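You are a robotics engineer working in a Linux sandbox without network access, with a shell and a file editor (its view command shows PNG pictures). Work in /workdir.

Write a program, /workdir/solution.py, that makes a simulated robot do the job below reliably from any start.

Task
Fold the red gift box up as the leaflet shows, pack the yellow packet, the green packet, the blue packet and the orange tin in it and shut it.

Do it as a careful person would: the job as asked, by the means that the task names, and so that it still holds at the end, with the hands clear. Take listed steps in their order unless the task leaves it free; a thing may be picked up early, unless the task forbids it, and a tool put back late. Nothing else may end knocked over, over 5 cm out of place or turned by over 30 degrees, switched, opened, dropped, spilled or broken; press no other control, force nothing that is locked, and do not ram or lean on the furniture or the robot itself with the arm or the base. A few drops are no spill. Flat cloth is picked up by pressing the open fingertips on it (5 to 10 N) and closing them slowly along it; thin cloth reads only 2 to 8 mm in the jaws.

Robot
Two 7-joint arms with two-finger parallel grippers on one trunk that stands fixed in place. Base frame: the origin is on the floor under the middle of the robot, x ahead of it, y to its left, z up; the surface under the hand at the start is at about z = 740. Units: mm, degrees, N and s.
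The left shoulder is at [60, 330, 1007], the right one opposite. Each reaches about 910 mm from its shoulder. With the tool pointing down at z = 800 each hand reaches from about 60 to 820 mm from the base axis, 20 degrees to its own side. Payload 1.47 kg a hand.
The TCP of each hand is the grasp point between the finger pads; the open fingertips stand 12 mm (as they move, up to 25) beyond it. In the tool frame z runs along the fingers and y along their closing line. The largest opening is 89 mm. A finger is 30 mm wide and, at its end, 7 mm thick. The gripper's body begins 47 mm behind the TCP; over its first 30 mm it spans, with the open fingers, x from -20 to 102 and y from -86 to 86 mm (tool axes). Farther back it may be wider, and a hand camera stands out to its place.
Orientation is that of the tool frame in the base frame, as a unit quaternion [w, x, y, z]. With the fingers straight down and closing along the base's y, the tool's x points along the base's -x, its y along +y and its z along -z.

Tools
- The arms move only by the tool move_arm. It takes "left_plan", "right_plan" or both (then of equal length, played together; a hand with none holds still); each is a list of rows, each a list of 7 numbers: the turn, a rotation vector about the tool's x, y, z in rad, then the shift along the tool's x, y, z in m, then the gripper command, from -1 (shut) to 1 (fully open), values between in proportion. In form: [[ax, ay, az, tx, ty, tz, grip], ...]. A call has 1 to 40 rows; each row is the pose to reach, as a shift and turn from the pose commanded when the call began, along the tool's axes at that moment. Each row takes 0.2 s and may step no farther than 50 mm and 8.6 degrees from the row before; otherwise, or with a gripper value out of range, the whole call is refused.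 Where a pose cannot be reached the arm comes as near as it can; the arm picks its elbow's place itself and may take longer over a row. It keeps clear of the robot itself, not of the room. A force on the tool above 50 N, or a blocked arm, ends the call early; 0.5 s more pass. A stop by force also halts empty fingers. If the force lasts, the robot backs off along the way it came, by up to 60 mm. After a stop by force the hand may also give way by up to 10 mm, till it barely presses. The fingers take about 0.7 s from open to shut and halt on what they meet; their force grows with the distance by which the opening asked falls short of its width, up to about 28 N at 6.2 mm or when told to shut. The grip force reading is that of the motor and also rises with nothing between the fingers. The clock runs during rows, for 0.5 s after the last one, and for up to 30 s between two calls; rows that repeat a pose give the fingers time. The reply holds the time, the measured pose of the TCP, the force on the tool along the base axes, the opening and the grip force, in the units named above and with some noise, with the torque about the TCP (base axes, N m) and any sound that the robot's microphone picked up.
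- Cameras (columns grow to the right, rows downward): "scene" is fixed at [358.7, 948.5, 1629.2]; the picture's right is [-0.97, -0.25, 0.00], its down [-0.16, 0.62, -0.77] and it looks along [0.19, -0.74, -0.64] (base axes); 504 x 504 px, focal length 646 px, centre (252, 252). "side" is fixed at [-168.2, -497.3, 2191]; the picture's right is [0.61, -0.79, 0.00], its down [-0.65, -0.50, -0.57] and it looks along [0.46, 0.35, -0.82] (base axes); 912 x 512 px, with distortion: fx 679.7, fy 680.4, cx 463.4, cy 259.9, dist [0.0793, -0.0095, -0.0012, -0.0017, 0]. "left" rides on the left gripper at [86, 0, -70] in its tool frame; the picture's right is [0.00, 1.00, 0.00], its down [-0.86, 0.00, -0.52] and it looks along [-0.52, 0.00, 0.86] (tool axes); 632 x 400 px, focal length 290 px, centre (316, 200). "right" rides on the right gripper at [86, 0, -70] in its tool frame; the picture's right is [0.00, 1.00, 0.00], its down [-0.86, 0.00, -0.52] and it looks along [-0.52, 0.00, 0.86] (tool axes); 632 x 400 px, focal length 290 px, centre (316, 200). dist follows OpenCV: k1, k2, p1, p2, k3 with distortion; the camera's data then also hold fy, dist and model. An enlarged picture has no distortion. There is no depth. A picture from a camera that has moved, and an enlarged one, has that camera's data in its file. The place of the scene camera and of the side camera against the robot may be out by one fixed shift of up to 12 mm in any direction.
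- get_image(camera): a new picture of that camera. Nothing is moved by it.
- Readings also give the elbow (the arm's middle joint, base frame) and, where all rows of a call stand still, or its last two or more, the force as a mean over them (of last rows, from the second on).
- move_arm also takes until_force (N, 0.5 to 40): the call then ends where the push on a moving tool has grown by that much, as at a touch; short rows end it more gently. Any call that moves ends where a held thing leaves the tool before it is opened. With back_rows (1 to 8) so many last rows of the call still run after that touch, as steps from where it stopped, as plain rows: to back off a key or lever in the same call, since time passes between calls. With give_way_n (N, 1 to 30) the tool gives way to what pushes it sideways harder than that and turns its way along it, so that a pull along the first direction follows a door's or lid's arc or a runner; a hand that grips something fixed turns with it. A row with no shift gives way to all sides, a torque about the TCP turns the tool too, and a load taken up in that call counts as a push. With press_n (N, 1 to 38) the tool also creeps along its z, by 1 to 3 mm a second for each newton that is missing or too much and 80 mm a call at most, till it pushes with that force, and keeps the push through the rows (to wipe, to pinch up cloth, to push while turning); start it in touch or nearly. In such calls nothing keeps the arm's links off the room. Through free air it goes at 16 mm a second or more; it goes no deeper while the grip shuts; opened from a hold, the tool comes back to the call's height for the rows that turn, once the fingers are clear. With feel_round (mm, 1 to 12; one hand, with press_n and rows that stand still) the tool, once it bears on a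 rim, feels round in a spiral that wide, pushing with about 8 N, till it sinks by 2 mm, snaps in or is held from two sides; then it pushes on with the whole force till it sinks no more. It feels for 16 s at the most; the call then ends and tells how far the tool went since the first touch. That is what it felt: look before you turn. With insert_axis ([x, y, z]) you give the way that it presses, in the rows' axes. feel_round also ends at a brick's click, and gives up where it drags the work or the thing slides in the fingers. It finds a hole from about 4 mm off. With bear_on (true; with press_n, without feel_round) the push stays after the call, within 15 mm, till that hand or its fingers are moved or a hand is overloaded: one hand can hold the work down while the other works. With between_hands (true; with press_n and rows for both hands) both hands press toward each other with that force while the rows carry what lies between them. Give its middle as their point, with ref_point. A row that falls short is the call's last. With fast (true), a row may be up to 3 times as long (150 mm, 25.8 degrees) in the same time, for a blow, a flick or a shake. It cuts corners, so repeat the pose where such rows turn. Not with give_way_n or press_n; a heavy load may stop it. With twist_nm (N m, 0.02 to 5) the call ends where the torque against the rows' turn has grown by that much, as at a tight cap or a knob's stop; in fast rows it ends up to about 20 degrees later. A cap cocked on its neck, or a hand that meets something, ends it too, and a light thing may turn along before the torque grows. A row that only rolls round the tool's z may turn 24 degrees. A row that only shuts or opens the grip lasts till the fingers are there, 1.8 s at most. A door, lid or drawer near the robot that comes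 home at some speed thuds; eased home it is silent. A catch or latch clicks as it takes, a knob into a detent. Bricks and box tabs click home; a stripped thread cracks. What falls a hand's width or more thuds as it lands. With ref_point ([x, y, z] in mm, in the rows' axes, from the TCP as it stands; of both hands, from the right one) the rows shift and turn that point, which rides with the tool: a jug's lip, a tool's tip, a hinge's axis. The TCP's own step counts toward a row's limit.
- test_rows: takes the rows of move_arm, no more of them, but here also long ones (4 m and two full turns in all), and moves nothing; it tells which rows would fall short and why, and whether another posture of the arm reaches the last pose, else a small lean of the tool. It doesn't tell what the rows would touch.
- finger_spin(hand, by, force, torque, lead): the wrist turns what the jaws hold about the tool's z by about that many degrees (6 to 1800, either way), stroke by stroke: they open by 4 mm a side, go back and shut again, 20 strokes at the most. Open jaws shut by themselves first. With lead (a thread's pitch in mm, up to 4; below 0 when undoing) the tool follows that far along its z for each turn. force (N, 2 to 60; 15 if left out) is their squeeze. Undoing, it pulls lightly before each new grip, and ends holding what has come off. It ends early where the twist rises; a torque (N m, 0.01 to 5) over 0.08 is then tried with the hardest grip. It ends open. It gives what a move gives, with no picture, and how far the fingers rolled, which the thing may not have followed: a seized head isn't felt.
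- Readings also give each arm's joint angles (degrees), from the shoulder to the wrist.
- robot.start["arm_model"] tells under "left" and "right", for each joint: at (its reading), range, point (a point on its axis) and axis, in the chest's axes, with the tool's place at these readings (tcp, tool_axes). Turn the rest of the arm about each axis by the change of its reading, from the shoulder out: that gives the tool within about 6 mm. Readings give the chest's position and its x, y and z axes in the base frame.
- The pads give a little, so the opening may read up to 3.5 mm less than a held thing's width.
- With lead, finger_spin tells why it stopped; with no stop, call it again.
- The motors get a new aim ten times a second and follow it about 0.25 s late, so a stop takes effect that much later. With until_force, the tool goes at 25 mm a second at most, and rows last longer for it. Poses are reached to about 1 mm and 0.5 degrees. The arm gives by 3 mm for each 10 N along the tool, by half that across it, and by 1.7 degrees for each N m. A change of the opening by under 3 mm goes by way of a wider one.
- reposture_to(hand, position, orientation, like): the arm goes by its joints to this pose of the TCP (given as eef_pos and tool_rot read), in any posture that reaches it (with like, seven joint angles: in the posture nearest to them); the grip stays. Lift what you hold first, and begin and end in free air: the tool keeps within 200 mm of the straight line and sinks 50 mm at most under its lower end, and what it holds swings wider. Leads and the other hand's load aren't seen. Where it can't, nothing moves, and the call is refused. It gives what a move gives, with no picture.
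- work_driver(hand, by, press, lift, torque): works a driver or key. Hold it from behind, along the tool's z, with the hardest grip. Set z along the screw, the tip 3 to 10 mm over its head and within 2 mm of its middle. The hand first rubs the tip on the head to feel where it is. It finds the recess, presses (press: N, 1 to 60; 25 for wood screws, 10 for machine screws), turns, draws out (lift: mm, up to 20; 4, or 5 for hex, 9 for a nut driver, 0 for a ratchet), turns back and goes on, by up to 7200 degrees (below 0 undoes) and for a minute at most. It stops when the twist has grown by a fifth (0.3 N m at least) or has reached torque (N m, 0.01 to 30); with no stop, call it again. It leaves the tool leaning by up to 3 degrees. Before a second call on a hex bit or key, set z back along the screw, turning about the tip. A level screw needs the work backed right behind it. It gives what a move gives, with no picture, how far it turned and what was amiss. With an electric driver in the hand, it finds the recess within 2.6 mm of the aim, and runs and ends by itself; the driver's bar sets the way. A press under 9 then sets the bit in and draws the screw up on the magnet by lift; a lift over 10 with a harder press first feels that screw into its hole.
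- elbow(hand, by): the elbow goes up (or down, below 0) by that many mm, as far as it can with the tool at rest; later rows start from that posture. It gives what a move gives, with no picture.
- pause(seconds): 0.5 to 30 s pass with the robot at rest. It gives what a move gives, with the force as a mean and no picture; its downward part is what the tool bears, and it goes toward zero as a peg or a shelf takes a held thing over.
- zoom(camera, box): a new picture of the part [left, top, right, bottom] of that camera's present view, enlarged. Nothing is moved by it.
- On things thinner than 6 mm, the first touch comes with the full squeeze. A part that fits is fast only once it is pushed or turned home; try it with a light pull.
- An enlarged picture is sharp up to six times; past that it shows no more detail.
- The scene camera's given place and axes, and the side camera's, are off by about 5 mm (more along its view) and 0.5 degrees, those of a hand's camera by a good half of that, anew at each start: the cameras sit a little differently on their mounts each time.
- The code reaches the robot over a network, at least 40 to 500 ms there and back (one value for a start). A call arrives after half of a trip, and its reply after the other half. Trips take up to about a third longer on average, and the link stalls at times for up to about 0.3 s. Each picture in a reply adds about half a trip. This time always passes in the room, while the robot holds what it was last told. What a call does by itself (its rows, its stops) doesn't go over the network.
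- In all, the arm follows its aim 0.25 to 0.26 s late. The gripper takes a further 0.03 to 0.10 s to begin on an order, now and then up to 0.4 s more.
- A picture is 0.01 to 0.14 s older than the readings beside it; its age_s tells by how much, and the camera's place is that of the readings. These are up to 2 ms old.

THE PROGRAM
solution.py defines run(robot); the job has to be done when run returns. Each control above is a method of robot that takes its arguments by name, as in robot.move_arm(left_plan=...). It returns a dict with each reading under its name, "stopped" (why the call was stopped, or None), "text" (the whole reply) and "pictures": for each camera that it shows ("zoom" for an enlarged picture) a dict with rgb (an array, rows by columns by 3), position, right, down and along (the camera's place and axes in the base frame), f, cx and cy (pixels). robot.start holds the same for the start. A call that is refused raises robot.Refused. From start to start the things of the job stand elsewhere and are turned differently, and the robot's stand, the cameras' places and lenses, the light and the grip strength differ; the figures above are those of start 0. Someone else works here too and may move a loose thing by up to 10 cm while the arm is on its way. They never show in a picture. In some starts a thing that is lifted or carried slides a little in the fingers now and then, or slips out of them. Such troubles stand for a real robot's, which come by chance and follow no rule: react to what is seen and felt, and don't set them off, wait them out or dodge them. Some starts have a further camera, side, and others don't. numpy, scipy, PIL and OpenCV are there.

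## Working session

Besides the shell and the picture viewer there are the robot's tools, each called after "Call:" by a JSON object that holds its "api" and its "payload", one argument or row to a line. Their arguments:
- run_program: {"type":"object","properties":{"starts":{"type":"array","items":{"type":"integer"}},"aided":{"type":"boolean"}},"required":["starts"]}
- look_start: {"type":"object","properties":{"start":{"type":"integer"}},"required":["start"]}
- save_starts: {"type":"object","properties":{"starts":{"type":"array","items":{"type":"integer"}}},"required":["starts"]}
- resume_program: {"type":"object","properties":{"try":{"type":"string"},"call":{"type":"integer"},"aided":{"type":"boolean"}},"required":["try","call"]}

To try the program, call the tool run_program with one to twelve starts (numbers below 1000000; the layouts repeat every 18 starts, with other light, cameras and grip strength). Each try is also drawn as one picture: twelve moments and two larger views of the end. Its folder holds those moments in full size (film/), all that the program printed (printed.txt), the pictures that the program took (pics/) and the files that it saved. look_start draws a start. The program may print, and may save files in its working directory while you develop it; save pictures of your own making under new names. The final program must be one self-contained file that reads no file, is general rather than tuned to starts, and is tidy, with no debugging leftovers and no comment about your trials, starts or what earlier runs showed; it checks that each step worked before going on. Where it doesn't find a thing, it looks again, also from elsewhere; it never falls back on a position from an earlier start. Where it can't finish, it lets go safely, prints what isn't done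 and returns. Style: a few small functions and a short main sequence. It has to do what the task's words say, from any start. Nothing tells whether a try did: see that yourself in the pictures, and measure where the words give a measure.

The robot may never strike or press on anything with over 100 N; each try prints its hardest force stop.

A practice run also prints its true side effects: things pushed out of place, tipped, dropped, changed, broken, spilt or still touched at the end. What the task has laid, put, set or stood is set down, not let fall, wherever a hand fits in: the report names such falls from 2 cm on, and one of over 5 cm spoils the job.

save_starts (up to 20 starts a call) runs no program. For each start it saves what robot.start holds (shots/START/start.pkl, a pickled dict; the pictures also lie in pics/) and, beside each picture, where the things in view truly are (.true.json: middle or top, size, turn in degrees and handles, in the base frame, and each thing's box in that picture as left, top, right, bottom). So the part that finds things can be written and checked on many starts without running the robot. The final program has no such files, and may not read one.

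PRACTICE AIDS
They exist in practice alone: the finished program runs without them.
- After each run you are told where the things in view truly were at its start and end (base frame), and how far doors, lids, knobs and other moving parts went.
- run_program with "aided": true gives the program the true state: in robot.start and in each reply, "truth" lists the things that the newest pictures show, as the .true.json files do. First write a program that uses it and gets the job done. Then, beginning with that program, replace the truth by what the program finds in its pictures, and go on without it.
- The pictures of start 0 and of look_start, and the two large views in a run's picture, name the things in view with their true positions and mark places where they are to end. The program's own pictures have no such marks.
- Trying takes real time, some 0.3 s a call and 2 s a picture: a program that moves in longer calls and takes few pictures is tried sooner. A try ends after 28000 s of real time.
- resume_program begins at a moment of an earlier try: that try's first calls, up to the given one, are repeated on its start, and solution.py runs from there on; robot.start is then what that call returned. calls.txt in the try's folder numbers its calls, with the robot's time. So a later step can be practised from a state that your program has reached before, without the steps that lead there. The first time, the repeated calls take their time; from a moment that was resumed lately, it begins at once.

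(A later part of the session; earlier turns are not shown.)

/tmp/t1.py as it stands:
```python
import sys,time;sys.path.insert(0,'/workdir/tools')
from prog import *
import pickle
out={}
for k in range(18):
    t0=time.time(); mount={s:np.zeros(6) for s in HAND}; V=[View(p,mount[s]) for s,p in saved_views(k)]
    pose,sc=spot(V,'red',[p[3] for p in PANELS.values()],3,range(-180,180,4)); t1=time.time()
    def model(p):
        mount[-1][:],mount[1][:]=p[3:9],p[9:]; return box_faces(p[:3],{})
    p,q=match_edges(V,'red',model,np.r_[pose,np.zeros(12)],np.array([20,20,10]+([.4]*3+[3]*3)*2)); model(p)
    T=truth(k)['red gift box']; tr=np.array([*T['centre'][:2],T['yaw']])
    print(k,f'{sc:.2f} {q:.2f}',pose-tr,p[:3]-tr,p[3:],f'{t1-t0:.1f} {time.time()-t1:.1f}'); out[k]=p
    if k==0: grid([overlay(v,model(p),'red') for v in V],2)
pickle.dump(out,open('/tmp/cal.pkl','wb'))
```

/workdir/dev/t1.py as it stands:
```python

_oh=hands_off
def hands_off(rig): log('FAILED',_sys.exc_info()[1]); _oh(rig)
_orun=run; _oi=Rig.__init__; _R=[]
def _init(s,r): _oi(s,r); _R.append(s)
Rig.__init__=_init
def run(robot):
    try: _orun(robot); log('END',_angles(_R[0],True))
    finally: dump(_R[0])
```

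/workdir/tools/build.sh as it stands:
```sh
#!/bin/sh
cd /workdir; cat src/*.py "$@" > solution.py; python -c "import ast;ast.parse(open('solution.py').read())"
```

```bash
cd /workdir; cat src/f_pack.py src/c_look.py
```

```text
# ---------------------------------------------------------------- packing

# Places in the box (X, Y, turn) that leave room for the fingers, the wings and the flap.
SLOTS = {"yellow": [(0, 37, 0)], "green": [(-66, 1, 90), (-63, -8, 90)], "blue": [(66, 1, 90), (63, -8, 90)],
         "orange": [(0, -20, 0)]}
CARRY = 72 * EZ
RIGHT_SHOULDER = np.array([60, -330, 1007])
Grasp = namedtuple("Grasp", "grip turn opening slot")


def title(name):
    return name + (" tin" if name == "orange" else " packet")


def edge_points(faces):
    return np.vstack([np.linspace(a, b, int(np.linalg.norm(b - a) / 4) + 2)
                      for face in faces for a, b in zip(face, np.roll(face, 1, 0))])


def clearance(way, points):
    """How near the fingers, the knuckles, the body and the camera come to any of the points."""
    x, y, z = way.rot.inv().apply(points - way.tip).T
    half = way.gap / 2
    blocks = ((-15, 15, half + 7, 0), (-15, 15, half + 13.5, 8.5), (-20, 20, half + 22, 43),
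              (-27, 27, half + 45, 53), (-57, 110, 55, 85))
    return min(np.max([behind - x, x - before, abs(y) - width, z + height], 0).min(initial=99)
               for behind, before, width, height in blocks)


def strain(rig, way):
    """By how much a waypoint, or the way down to it, is beyond the right arm's easy reach or its wrist's roll."""
    rot = rig.frame() * way.rot
    wrists = to_base(rig.box, [way.tip, way.tip + CARRY]) - 265 * rot.apply(EZ) - RIGHT_SHOULDER
    x, y, z = rot.inv().apply(wrists).T
    roll = np.degrees(np.arctan2(wrists[0, 1], wrists[0, 0])) + yaw_of(RIGHT, spin(EZ, 90) * rot) - 180
    return max(np.hypot(np.hypot(x, y) - 76, z).max() - 625, 0) + max(abs(roll) - 150, 0)


def grips(name):
    """Ways to hold a thing, in its own frame, each with a penalty. Leaning reaches farther."""
    spans = [(yaw, width, shift) for yaw, width, most in ((0, 70, 6), (90, 44, 14)) for shift in (0, -most, most)]
    for (yaw, width, shift), lean, z in product([(0, 50, 0)] if name == "orange" else spans, (0, -12, 12, 22, 33), (2, 7)):
        rot = tool(RIGHT, yaw)
        tip = rot.apply(EX) * (shift + 0.2 * lean) + EZ * (z + 15 * abs(cs(lean)[1]))
        if tip[2] < 11:
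            yield Way(tip, rot * spin(EY, lean), width), 0.12 * abs(lean) + 0.25 * abs(shift) + 0.9 * z


def over_goods(rig, name, grip, turn, opening):
    way = carried(rig, grip, rig.box, rig.goods[name] + [0, 0, turn])
    return way._replace(gap=grip.gap + opening)


def in_slot(grip, slot):
    turned = spin(EZ, slot[2])
    return Way(turned.apply(grip.tip) + [*slot[:2], 3], turned * grip.rot, grip.gap + 7)


def plan_grasp(rig, name):
    """The grip that is in reach and keeps clearest of everything, both on the table and in the box."""
    card = from_base(rig.box, edge_points(box_faces(rig.box, rig.folds)[2::2]))
    card = card[card[:, 2] > 6]
    others = from_base(rig.box, edge_points([goods_faces(other, rig.goods[other], 0)[0] for other in GOODS if other != name]))
    cells = np.argwhere(rig.table.clutter[::2, ::2]) * 2 * CELL + [MAP_X[0], MAP_Y[0]]
    cells = cells[np.hypot(*(cells - rig.goods[name][:2]).T) < 220]
    clutter = from_base(rig.box, np.vstack([at_height(cells, TABLE + z) for z in (15, 60, 110, 160)]))
    turns = range(0, 360, 15 if name == "orange" else 180)

    def merit(way):
        room = min(clearance(way, card), clearance(way, others) + 2)
        return 3 * min(room, 2) + 0.6 * min(room, 8) - strain(rig, way)

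    plans = []
    for grip, penalty in grips(name):
        take, turn, opening = max((merit(way) + 0.15 * min(clearance(way, clutter), 25) + 0.6 * opening, turn, opening)
                                  for turn in turns for opening in (9, 18)
                                  for way in [over_goods(rig, name, grip, turn, opening)])
        put, slot = max((merit(in_slot(grip, slot)) - 2 * i, slot) for i, (x, y, angle) in enumerate(SLOTS[name])
                        for slot in [(x, y, angle + extra) for extra in turns])
        plans.append((take + put - penalty, Grasp(grip, turn, opening, slot)))
    return max(plans, key=lambda plan: plan[0])[1]


def raised(way):
    return way._replace(tip=way.tip + CARRY)


def look_down(rig, x, y):
    """The right hand's view straight down on a place; gives the names of the goods seen."""
    rig.lift(RIGHT, 150)
    rig.travel(RIGHT, Way((x + 60, y, 175), tool(RIGHT, 90, 24, -0.07 * max(y, 0)), 89))
    return note_goods(rig, [rig.view(RIGHT)])


def search(rig, name):
    """Looks for a thing in the box, where it was last seen, and round about."""
    x, y, _ = from_base(rig.box, [*rig.goods[name][:2], TABLE])
    if not any(name in look_down(rig, *place) for place in ((0, -20), (x, y), (220, 0), (220, 180), (360, 0), (360, 180))):
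        raise Failed(f"the {title(name)} cannot be found")


def pick_up(rig, name):
    """Hovers over a thing until it is seen where it was expected, and takes it. Gives the grasp, or None."""
    for _ in range(4):
        grasp = plan_grasp(rig, name)
        planned = over_goods(rig, name, *grasp[:3])
        rig.lift(RIGHT, 150)
        rig.travel(RIGHT, planned._replace(tip=planned.tip + 140 * EZ))
        rig.go(RIGHT, raised(planned))
        if name not in note_goods(rig, [rig.view(RIGHT)]):
            search(rig, name)
            continue
        way = min((over_goods(rig, name, grasp.grip, grasp.turn + flip, grasp.opening) for flip in (0, 180)),
                  key=lambda way: (way.rot.inv() * planned.rot).magnitude())
        if np.linalg.norm(way.tip - planned.tip) > 6 or (way.rot.inv() * planned.rot).magnitude() > 0.15:
            continue
        rig.go(RIGHT, way._replace(tip=way.tip + 26 * EZ))
        if not rig.go(RIGHT, way, until_force=4):
            rig.go(RIGHT, Way(gap=grasp.grip.gap), speed=30)
            rig.go(RIGHT, Way(gap=grasp.grip.gap - 12), STAY)
            if holds(rig, grasp):
                return grasp
            rig.go(RIGHT, way)
        rig.go(RIGHT, raised(way))
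    return None


def holds(rig, grasp):
    return abs(rig.gap(RIGHT) - grasp.grip.gap + 1) < 5


def carry(rig, *ways):
    """Moves the right hand with its load, rolling the wrist the way that it can go."""
    here, path = rig.told(RIGHT), []
    for way in ways:
        roll = yaw_of(RIGHT, way.rot) - yaw_of(RIGHT, here.rot)
        if abs(roll) > 120:
            path += [Way(here.tip + t * (way.tip - here.tip), spin(EZ, -roll * t) * here.rot) for t in (1 / 3, 2 / 3)]
        here = way
        path.append(Way(way.tip, way.rot))
    return not rig.go(RIGHT, *path, speed=110, carrying=True)


def set_down(rig, way):
    """Lowers the load till it touches, and lets go unless that is too high; tells whether it did."""
    rig.go(RIGHT, Way(way.tip - 5 * EZ), until_force=2.5, carrying=True)
    done = rig.at(RIGHT).tip[2] < way.tip[2] + 20
    if done:
        rig.go(RIGHT, Way(rig.at(RIGHT).tip, gap=way.gap), STAY)
    rig.go(RIGHT, Way(way.tip + CARRY), speed=80)
    return done


def put_in(rig, name):
    """Takes a thing round the lid and sets it into its place, or back where it was if something is in the way."""
    grasp = pick_up(rig, name)
    if grasp:
        origin, goal = rig.told(RIGHT)._replace(gap=grasp.grip.gap + 10), in_slot(grasp.grip, grasp.slot)
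        beside = raised(goal)._replace(tip=np.array([min(max(origin.tip[0], 0), 190), 0, raised(goal).tip[2]]))
        if carry(rig, raised(origin), beside) and holds(rig, grasp):
            look(rig, sides=[LEFT], aside=250)
            if carry(rig, raised(goal)) and holds(rig, grasp) and not set_down(rig, goal):
                carry(rig, beside, raised(origin))
        if holds(rig, grasp) and rig.opening[RIGHT] < grasp.grip.gap:
            set_down(rig, Way([*rig.told(RIGHT).tip[:2], origin.tip[2]], gap=origin.gap))
    search(rig, name)


def packed(rig, name):
    """Whether a thing lies in the box, clear of where the wings and the flap go."""
    x, y, _ = from_base(rig.box, goods_faces(name, rig.goods[name], 0)[0]).T
    return abs(x).max() < 93 and -54 < y.min() and y.max() < 67


def pack(rig):
    note_goods(rig, rig.views)
    park(rig, LEFT, aside=250)
    for name in 2 * list(GOODS):
        until(lambda: packed(rig, name), lambda: put_in(rig, name), f"the {title(name)} is not in the box")
    let_go(rig, *LID)


# ---------------------------------------------------------------- finding things

BLANK = [outline for _, _, _, outline in PANELS.values()]
Table = namedtuple("Table", "edge clutter")


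def park(rig, side, ahead=0, aside=180):
    """Takes a hand up beside the box, from where its camera sees all of it."""
    rig.lift(side, 120)
    way, here = Way(np.array([side * aside, ahead, 200]), tool(side, 270)), rig.told(side)
    if np.linalg.norm(here.tip - way.tip) > 25 or (here.rot.inv() * way.rot).magnitude() > 0.2:
        rig.travel(side, way)


def overview(rig, shift):
    views = []
    for yaw, ahead, z, back in ((0, 400, 310, 10), (180, 570, 250, -8), (270, 520, 300, 0)):
        for side in HAND:
            rig.travel(side, Way((side * 185 - 80 + shift, ahead, z), tool(side, yaw, 0, back), 89))
        views += [rig.view(side) for side in HAND]
    return views


def calibrate(rig, views, pose):
    """Fits the flat blank and the seat of both cameras to pictures from all round."""
    def model(values):
        rig.mount[LEFT][:], rig.mount[RIGHT][:] = values[3:9], values[9:]
        return box_faces(values[:3], {})

    spread = np.array([20, 20, 10] + [0.4, 0.4, 0.4, 4, 4, 4] * 2)
    values, fit = match_edges(views, "red", model, np.r_[pose, np.zeros(12)], spread)
    model(values)
    return values[:3], fit


def find_goods(views, name, z=0):
    """The pose of a packet or of the tin in these pictures, or None."""
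    pose, score = spot(views, name, [GOODS[name]], z + GOODS_HEIGHT, [0] if name == "orange" else range(0, 180, 10))
    if score < 0.45:
        return None
    model, spread = lambda values: goods_faces(name, values, z), np.array([5, 5, 8])
    pose, fit = match_edges(views, name, model, match_area(views, name, model, pose, spread), spread, (3, 3))
    return pose if fit > 0.4 else None


def note_goods(rig, views):
    """Brings the poses of the goods up to date; gives the names of those that were seen."""
    found = {name: find_goods(views, name) for name in GOODS}
    rig.goods.update({name: pose for name, pose in found.items() if pose is not None})
    return [name for name, pose in found.items() if pose is not None]


def map_table(views, known):
    """The table's front edge, and the cells taken by things other than the known ones."""
    bare = sum(view.from_above(view.bare(), 0) for view in views)
    seen = sum(view.from_above(~view.dark, 0) for view in views)
    free = (bare > 0.45 * np.maximum(seen, 1)) | footprint(known, 16)
    edge = MAP_X[np.argmax(free.mean(1) > 0.5)] - 6
    free[MAP_X < edge + 20] = True
    return Table(edge, cv2.morphologyEx(np.uint8(~free), cv2.MORPH_OPEN, np.ones((3, 3))))


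def survey(rig):
    """Finds the blank, the goods and the free table."""
    for shift in (0, -90, 90):
        views = overview(rig, shift)
        pose, fit = calibrate(rig, views, spot(views, "red", BLANK, 3, range(-180, 180, 5))[0])
        note_goods(rig, views)
        if fit > 0.7 and len(rig.goods) == len(GOODS):
            rig.table = map_table(views, box_faces(pose, {}) + goods_footprints(rig))
            return pose
    raise Failed("the blank and the goods were not all found")


def goods_footprints(rig):
    return [goods_faces(name, pose, 0)[0] for name, pose in rig.goods.items()]


def fit_box(views, pose, folds, loose):
    """The box's pose and the angles of the loose creases, from near these values; None if nothing fits."""
    def model(values):
        return box_faces(values[:3], {**folds, **dict(zip(loose, values[3:]))})

    start = np.r_[pose, [folds.get(name, 0) for name in loose]]
    for mm, degrees in ((6, 3), (40, 15)):
        spread = np.r_[mm, mm, degrees, [18] * len(loose)]
        values, fit = match_edges(views, "red", model, match_area(views, "red", model, start, spread), spread, (6, 4, 3))
        if fit > 0.55:
            return values
    return None


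def look(rig, *loose, sides=(LEFT, RIGHT), pose=None, aside=180):
    """Measures the box's pose and the angles of the loose creases with these hands' cameras."""
    for ahead in (0, -70, 70):
        for side in sides:
            park(rig, side, ahead, aside)
        rig.views = [rig.view(side) for side in sides]
        values = fit_box(rig.views, rig.box if pose is None else pose, rig.folds, loose)
        if values is not None:
            rig.folds.update(zip(loose, values[3:]))
            if pose is None:
                rig.box = values[:3]
            return values[:3]
    raise Failed("the box is not seen as it should be")


# ---------------------------------------------------------------- making room

def rectangle(left, right, front, back):
    return np.array([(left, front), (right, front), (right, back), (left, back)])


def crowding(cells, outlines, turn):
    """For each place of the box, how much these outlines on it run into the cells or come near them."""
    nearness = np.float32(np.clip(1 - distance_to(cells) / 24, 0, 1) ** 3)
    return cv2.filter2D(nearness, -1, stamp(outlines, turn, 400), borderType=cv2.BORDER_REPLICATE)


def route(rig, pose, outlines, finger_room, nearest_x):
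    """Poses that lead the box, clear of other things, to a roomy place with its lid away from the robot."""
    clutter, goods = rig.table.clutter, footprint(goods_footprints(rig), 0)
    x, y = np.meshgrid(MAP_X, MAP_Y, indexing="ij")
    turns = pose[2] + wrap(-90 - pose[2]) * np.clip(np.linspace(-0.2, 1.3, 31), 0, 1)
    steps = np.array([(i, j) for i in range(-4, 5) for j in range(-4, 5)])
    cost, choices = np.where(np.hypot(x - pose[0], y - pose[1]) < CELL, 0, np.inf).astype(np.float32), []
    for turn in turns[1:]:
        options = np.array([np.roll(cost, step, (0, 1)) + 0.3 * int(step @ step) for step in steps])
        choices.append(options.argmin(0))
        cost = options.min(0) + 4 * crowding(clutter, outlines, turn) + 2 * crowding(goods, outlines, turn)
        cost[x < rig.table.edge + 80] += 300
    cost += 8 * crowding(goods | clutter, outlines + finger_room, -90) + crowding(clutter, [rectangle(0, 300, -120, 130)], -90)
    cost += 1.5 * abs(x - nearest_x) + 1000 * (x < nearest_x - CELL) + ((y - 110) / 12) ** 2
    cell, poses = np.array(np.unravel_index(cost.argmin(), cost.shape)), []
    for turn, choice in zip(turns[:0:-1], choices[::-1]):
        poses.append([MAP_X[cell[0]], MAP_Y[cell[1]], turn])
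        cell = cell - steps[choice[tuple(cell)]]
    return np.array(poses[::-1])


def carried(rig, way, start, end):
    """Where a waypoint gets to when it rides on a thing that slides from one pose to another."""
    tip = from_base(rig.box, to_base(end, from_base(start, to_base(rig.box, way.tip))))
    return Way(tip, spin(EZ, end[2] - start[2]) * way.rot)


def drag(rig, pose, poses):
    """Slides the flat blank through these poses under the fingertips of both hands.
    The farther apart they press, the less they slip."""
    def room(pair):
        left, right = (np.array([to_base(p, spot) for p in (pose, *poses)]) for spot in pair)
        reach = max(np.hypot(left[:, 0] - 60, left[:, 1] - 330).max(), np.hypot(right[:, 0] - 60, right[:, 1] + 330).max())
        inside = min(left[:, 0].min(), right[:, 0].min()) - rig.table.edge
        return min((left - right)[:, 1].min() - 140, inside - 25, 700 - reach, 0) + 0.1 * np.linalg.norm(left[0] - right[0])

    spots = [(side * x, y, 3) for side in HAND for x, y in ((65, -148), (127, -92), (127, 0), (127, 92), (115, 195))]
    rig.box = np.array([*pose[:2], -90 - (poses[-1][2] - pose[2]) / 2])
    down = {side: Way(from_base(rig.box, to_base(pose, spot)), tool(side, 270, 5), 0)
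            for side, spot in zip(HAND, max(permutations(spots, 2), key=room))}
    rig.move({side: [way._replace(tip=way.tip + h * EZ) for h in (100, 12)] for side, way in down.items()})
    rig.move({side: [way._replace(tip=way.tip - 2 * EZ)] for side, way in down.items()}, speed=20)
    rig.move({side: [carried(rig, way._replace(tip=rig.told(side).tip), pose, end) for end in poses] for side, way in down.items()},
             speed=45, turn=15, press_n=7)
    rig.move({side: [Way(rig.told(side).tip + h * EZ) for h in (10, 20, 130)] for side in HAND}, speed=60)
    rig.box = np.array([*poses[-1][:2], -90])


def square_blank(rig, pose):
    """Turns and shifts the blank till it lies wholly on the table, within reach, with room round it."""
    finger_room = [rectangle(-180, 180, -40, 10), rectangle(-10, 50, -215, 0)]
    nearest_x = max(rig.table.edge + 205, 450)
    for _ in range(9):
        rig.box = np.array([*pose[:2], -90])
        pose = look(rig, pose=pose)
        note_goods(rig, rig.views)
        poses = route(rig, pose, BLANK, finger_room, nearest_x)
        if np.linalg.norm(poses[-1][:2] - pose[:2]) < 10 and abs(wrap(pose[2] + 90)) < 3:
            rig.box = np.array([*pose[:2], wrap(pose[2])])
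            return
        poses = poses[abs(poses[:, 2] - pose[2]) < 42]
        drag(rig, pose, poses)
        pose = poses[-1]
    raise Failed("the blank could not be laid straight")
```

```bash
cd /workdir; cat src/b_vision.py; tools/build.sh dev/trace.py dev/t1.py; python -c "import ast;ast.parse(open('solution.py').read())"; wc solution.py
```

```text
# ---------------------------------------------------------------- shapes

def mirrored(half):
    return half + [(-x, y) for x, y in half[::-1]]


# Each panel: its parent, a point of its crease, the way it points from there, and its
# outline, all on the flat blank. Panels that come in pairs are given for the right side.
MIDDLE_PANELS = {
    "floor": (None, (0, 0), (0, 1), mirrored([(101.5, -69), (101.5, 69)])),
    "front": ("floor", (0, -69), (0, -1), mirrored([(103, -118), (103, -69)])),
    "ridge": ("front", (0, -118), (0, -1), mirrored([(103, -125), (103, -118)])),
    "inner": ("ridge", (0, -125), (0, -1), mirrored([(95.5, -171.5), (98, -125)])),
    "back": ("floor", (0, 69), (0, 1), mirrored([(101.5, 69), (101.5, 118)])),
    "lid": ("back", (0, 118), (0, 1), mirrored([(97, 118), (97, 246.5)])),
    "flap": ("lid", (0, 246.5), (0, 1), mirrored([(92, 246.5), (81.5, 288)])),
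}
PAIRED_PANELS = {
    "side": ("floor", (101.5, 0), (1, 0), [(101.5, -66), (150.5, -66), (150.5, 66), (101.5, 66)]),
    "front ear": ("side", (0, -66), (0, -1), [(104.5, -125), (138.5, -125), (149, -105), (149, -66), (104.5, -66)]),
    "back ear": ("side", (0, 66), (0, 1), [(104.5, 66), (149, 66), (149, 102), (139, 121.5), (104.5, 121.5)]),
    "wing": ("lid", (97, 0), (1, 0), [(97, 124), (112, 131), (122, 141), (131, 155), (139, 171), (139, 224), (97, 240)]),
}
PANELS = dict(MIDDLE_PANELS)
PANELS.update({(name, s): (parent if parent in MIDDLE_PANELS else (parent, s), np.multiply(at, (s, 1)),
                           np.multiply(way, (s, 1)), np.multiply(outline, (s, 1))[::s])
               for name, (parent, at, way, outline) in PAIRED_PANELS.items() for s in HAND})

PACKET = np.array([(35, -22), (35, 22), (-35, 22), (-35, -22)])
TIN = 25 * np.transpose(cs(np.arange(0, 360, 20)))
GOODS = {"yellow": PACKET, "green": PACKET, "blue": PACKET, "orange": TIN}
GOODS_HEIGHT = 18
HUES = {"red": (2, 11, 0.35), "orange": (23, 10, 0.2), "yellow": (44, 10, 0.35),
        "green": (135, 30, 0.18), "blue": (215, 15, 0.28)}  # hue, its tolerance, least saturation


def at_height(outline, z):
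    return np.column_stack([outline, np.full(len(outline), z)])


def box_faces(pose, folds):
    """Both faces of each panel in the base frame, each listed anticlockwise as seen from outside."""
    placed, faces = {None: (spin(EZ, pose[2]).as_matrix(), to_base(pose, np.zeros(3)))}, []
    for name, (parent, at, way, outline) in PANELS.items():
        turn, shift = placed[parent]
        if folds.get(name):
            fold, crease = spin([way[1], -way[0], 0], folds[name]).as_matrix(), np.array([*at, 1.5])
            turn, shift = turn @ fold, shift + turn @ (crease - fold @ crease)
        placed[name] = turn, shift
        faces += [at_height(outline, 3) @ turn.T + shift, at_height(outline, 0)[::-1] @ turn.T + shift]
    return faces


def goods_faces(name, pose, z):
    top, foot = (to_base(pose, at_height(GOODS[name], z + h)) for h in (GOODS_HEIGHT, 0))
    return [top] + [np.array([top[i], top[i - 1], foot[i - 1], foot[i]]) for i in range(len(top))]


# ---------------------------------------------------------------- seeing

MAP_X, MAP_Y, CELL = np.arange(0, 1100, 4.0), np.arange(-500, 750, 4.0), 4.0


class View:
    """A picture of a hand's camera, with the colour cast taken out."""

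    def __init__(self, picture, mount):
        self.picture, self.mount = picture, mount
        rgb = np.asarray(picture["rgb"], np.float32)
        grey = (rgb.min(2) > 0.62 * rgb.max(2)) & (rgb.min(2) > 60) & (rgb.max(2) < 245)
        cast = np.median(rgb[grey], 0) if grey.sum() > 2000 else np.full(3, 128, np.float32)
        self.rgb = cv2.GaussianBlur(rgb * (cast.mean() / cast) / 255, (0, 0), 0.7)
        self.hue, self.saturation, self.value = cv2.split(cv2.cvtColor(self.rgb, cv2.COLOR_RGB2HSV))
        self.dark = (self.value < 0.19) & (self.saturation < 0.45) | (self.value < 0.08)

    def project(self, points):
        p = self.picture
        local = (points - np.array(p["position"])) @ np.transpose([p["right"], p["down"], p["along"]])
        local = local + np.cross(np.radians(self.mount[:3]), local) + self.mount[3:]
        return p["f"] * local[..., :2] / np.maximum(local[..., 2:], 10) + [p["cx"] - 0.5, p["cy"] - 0.5]

    def mask(self, colour):
        hue, tolerance, saturation = HUES[colour]
        mask = np.uint8((abs(wrap(self.hue - hue)) < tolerance) & (self.saturation > saturation) & ~self.dark)
        if colour in GOODS:  # lettering and borders leave holes
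            mask = cv2.morphologyEx(mask, cv2.MORPH_CLOSE, np.ones((9, 9)))
            for patch in cv2.findContours(mask, cv2.RETR_EXTERNAL, cv2.CHAIN_APPROX_SIMPLE)[0]:
                hull = cv2.fillConvexPoly(np.zeros_like(mask), cv2.convexHull(patch), 1)
                if mask[hull > 0].mean() > 0.65:
                    mask |= hull
        return mask

    def bare(self):
        """Where there is plain grey table."""
        shade = np.log(cv2.GaussianBlur(self.value, (0, 0), 1) + 0.02)
        smooth = np.hypot(cv2.Sobel(shade, -1, 1, 0), cv2.Sobel(shade, -1, 0, 1)) < 0.16
        plain = cv2.morphologyEx(np.uint8(smooth & (self.saturation < 0.2) & (self.value > 0.22)),
                                 cv2.MORPH_OPEN, np.ones((5, 5)))
        _, labels, stats, _ = cv2.connectedComponentsWithStats(plain, connectivity=4)
        return (labels > 0) & (stats[labels, cv2.CC_STAT_AREA] > 3000)

    def votes(self, colour):
        """+1 where the colour is, -1 where it is not, 0 where the black fingers may hide it."""
        return np.where(self.mask(colour), 1, self.dark - 1.0).astype(np.float32)

    def tint(self, colour):
        """How strong the colour is in each pixel; it falls evenly across a blurred edge."""
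        pure = cv2.cvtColor(np.float32([[[HUES[colour][0], 1, 1]]]), cv2.COLOR_HSV2RGB)[0, 0]
        return self.rgb @ (pure - pure.mean())

    def from_above(self, image, z):
        """An image of this camera as a map of the level z above the table."""
        x, y = np.meshgrid(MAP_X, MAP_Y, indexing="ij")
        return sample(image, self.project(np.dstack([x, y, np.full(x.shape, TABLE + z)])))

    def outlines(self, faces):
        """The faces that are turned to the camera, as (first corner's number, corners in the picture)."""
        firsts = np.cumsum([0] + [len(face) for face in faces])
        corners = np.split(self.project(np.vstack(faces)).astype(np.float32), firsts[1:-1])
        return [(first, c) for first, c in zip(firsts, corners) if cv2.contourArea(c, True) < 0]

    def silhouette(self, faces):
        image = np.zeros(self.dark.shape, np.uint8)
        for _, corners in self.outlines(faces):
            cv2.fillPoly(image, [np.int32(corners * 16)], 1, shift=4)
        return image


def sample(image, pixels):
    return cv2.remap(np.float32(image), np.float32(pixels), None, cv2.INTER_LINEAR)


def stamp(outlines, turn, radius):
    """Outlines turned about their origin and drawn on the map's grid, with the origin in the middle."""
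    half = int(radius / CELL)
    image = np.zeros((2 * half + 1, 2 * half + 1), np.float32)
    for outline in outlines:
        cells = spin(EZ, turn).apply(at_height(outline, 0))[:, 1::-1] / CELL + half
        cv2.fillPoly(image, [np.int32(cells * 16)], 1, shift=4)
    return image


def footprint(faces, margin):
    """The cells of the map that lie under these faces or within the margin."""
    image = np.zeros((len(MAP_X), len(MAP_Y)), np.uint8)
    for face in faces:
        cv2.fillPoly(image, [np.int32((face[:, 1::-1] - [MAP_Y[0], MAP_X[0]]) / CELL * 16)], 1, shift=4)
    return distance_to(image) <= margin


def distance_to(cells):
    return CELL * cv2.distanceTransform(np.uint8(cells == 0), cv2.DIST_L2, 5)


def spot(views, colour, outlines, z, turns):
    """Searches the whole table for a flat shape of one colour; gives its pose and a score up to 1."""
    maps = [view.from_above(view.votes(colour), z) for view in views]
    votes = sum(maps) / np.maximum(sum(map(abs, maps)), 1)
    best = (None, -1)
    for turn in turns:
        shape = stamp(outlines, turn, max(np.hypot(*np.vstack(outlines).T)) + 24)
        rim = cv2.dilate(shape, np.ones((11, 11))) - cv2.dilate(shape, np.ones((5, 5)))
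        score = (cv2.filter2D(votes, -1, shape / shape.sum(), borderType=cv2.BORDER_CONSTANT)
                 - cv2.filter2D(np.maximum(votes, 0), -1, 2 * rim / rim.sum(), borderType=cv2.BORDER_CONSTANT))
        i, j = np.unravel_index(score.argmax(), score.shape)
        best = max(best, (np.array([MAP_X[i], MAP_Y[j], turn]), score[i, j]), key=lambda found: found[1])
    return best


def match_area(views, colour, model, start, spread):
    """Varies one value of the model at a time until its silhouettes cover the colour best."""
    votes = [view.votes(colour) for view in views]

    def score(values):
        faces = model(values)
        cover = sum(vote[view.silhouette(faces) > 0].sum() for view, vote in zip(views, votes))
        return cover - 30 * np.sum(((values - start) / spread) ** 2)

    values = np.array(start, float)
    for scale in (1, 1, 0.4, 0.15):
        for step in np.diag(spread) * scale:
            values = max((values + k * step for k in (0, -0.5, 0.5, -1, 1, -2, 2)), key=score)
    return values


def find_edges(view, colour, faces, reach):
    """Looks across the silhouette's rim for where the colour ends.
    Gives the corners' numbers of each edge, the pixel found, and how many could have been found."""
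    rows = [(first + (i - 1) % len(c), first + i, *(c[i - 1] + t * (c[i] - c[i - 1])), *(c[i] - c[i - 1]))
            for first, c in view.outlines(faces) for i in range(len(c))
            for count in [int(min(np.linalg.norm(c[i] - c[i - 1]), 800) / 4)] for t in (np.arange(count) + 0.5) / count]
    rows = np.reshape(rows, (-1, 6))
    ends, points, out = rows[:, :2].astype(int), rows[:, 2:4], rows[:, 5:3:-1] * [-1, 1]
    out /= np.linalg.norm(out, axis=1, keepdims=True)

    def across(image, offsets):
        return sample(image, points[:, None] + out[:, None] * np.reshape(offsets, (-1, 1)))

    if not len(rows):
        return ends, points, 0
    rim = (across(view.silhouette(faces), [3, 5]).max(1) < 0.1) & (across(~view.dark, [-4, 4]).min(1) > 0.9)
    offsets = np.arange(-reach - 2.5, reach + 3, 0.5)
    tint, inside = across(view.tint(colour), offsets), across(view.mask(colour), offsets)
    drop = (tint[:, 3:-7] - tint[:, 7:-3]) * (inside[:, :-10] > 0.5) * (inside[:, 10:] < 0.5)
    offsets = offsets[5:-5]
    peak = (drop * np.exp(-0.5 * (offsets / reach) ** 2)).argmax(1)
    near = np.maximum(drop, 0) ** 2 * (abs(offsets - offsets[peak, None]) < 1.6)
    found = rim & (drop.max(1) > 0.025) & (peak > 0) & (peak < len(offsets) - 1)
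    shift = near[found] @ offsets / near[found].sum(1)
    return ends[found], points[found] + out[found] * shift[:, None], rim.sum()


def match_edges(views, colour, model, start, spread, reaches=(10, 6, 4, 3)):
    """Fits the model's values to the edges in the pictures; also gives the share of its rim that fits."""
    def misses(values):
        corners, result = np.vstack(model(values)), []
        for view, (ends, pixels, _) in zip(views, edges):
            a, b = view.project(corners)[ends.T]
            along = (b - a) / np.linalg.norm(b - a, axis=1, keepdims=True)
            result.append(along[:, 0] * (pixels - a)[:, 1] - along[:, 1] * (pixels - a)[:, 0])
        return np.concatenate(result)

    def errors(values):
        miss = misses(values)
        return np.concatenate([miss / np.sqrt(1 + (miss * 3 / reach) ** 2), 2 * (values - start) / spread])

    values = np.array(start, float)
    for reach in reaches:
        edges = [find_edges(view, colour, model(values), reach) for view in views]
        values = least_squares(errors, values, x_scale=spread, max_nfev=12).x
    return values, np.sum(abs(misses(values)) < 2) / max(sum(edge[2] for edge in edges), 20)
 1386  8086 64913 solution.py
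```

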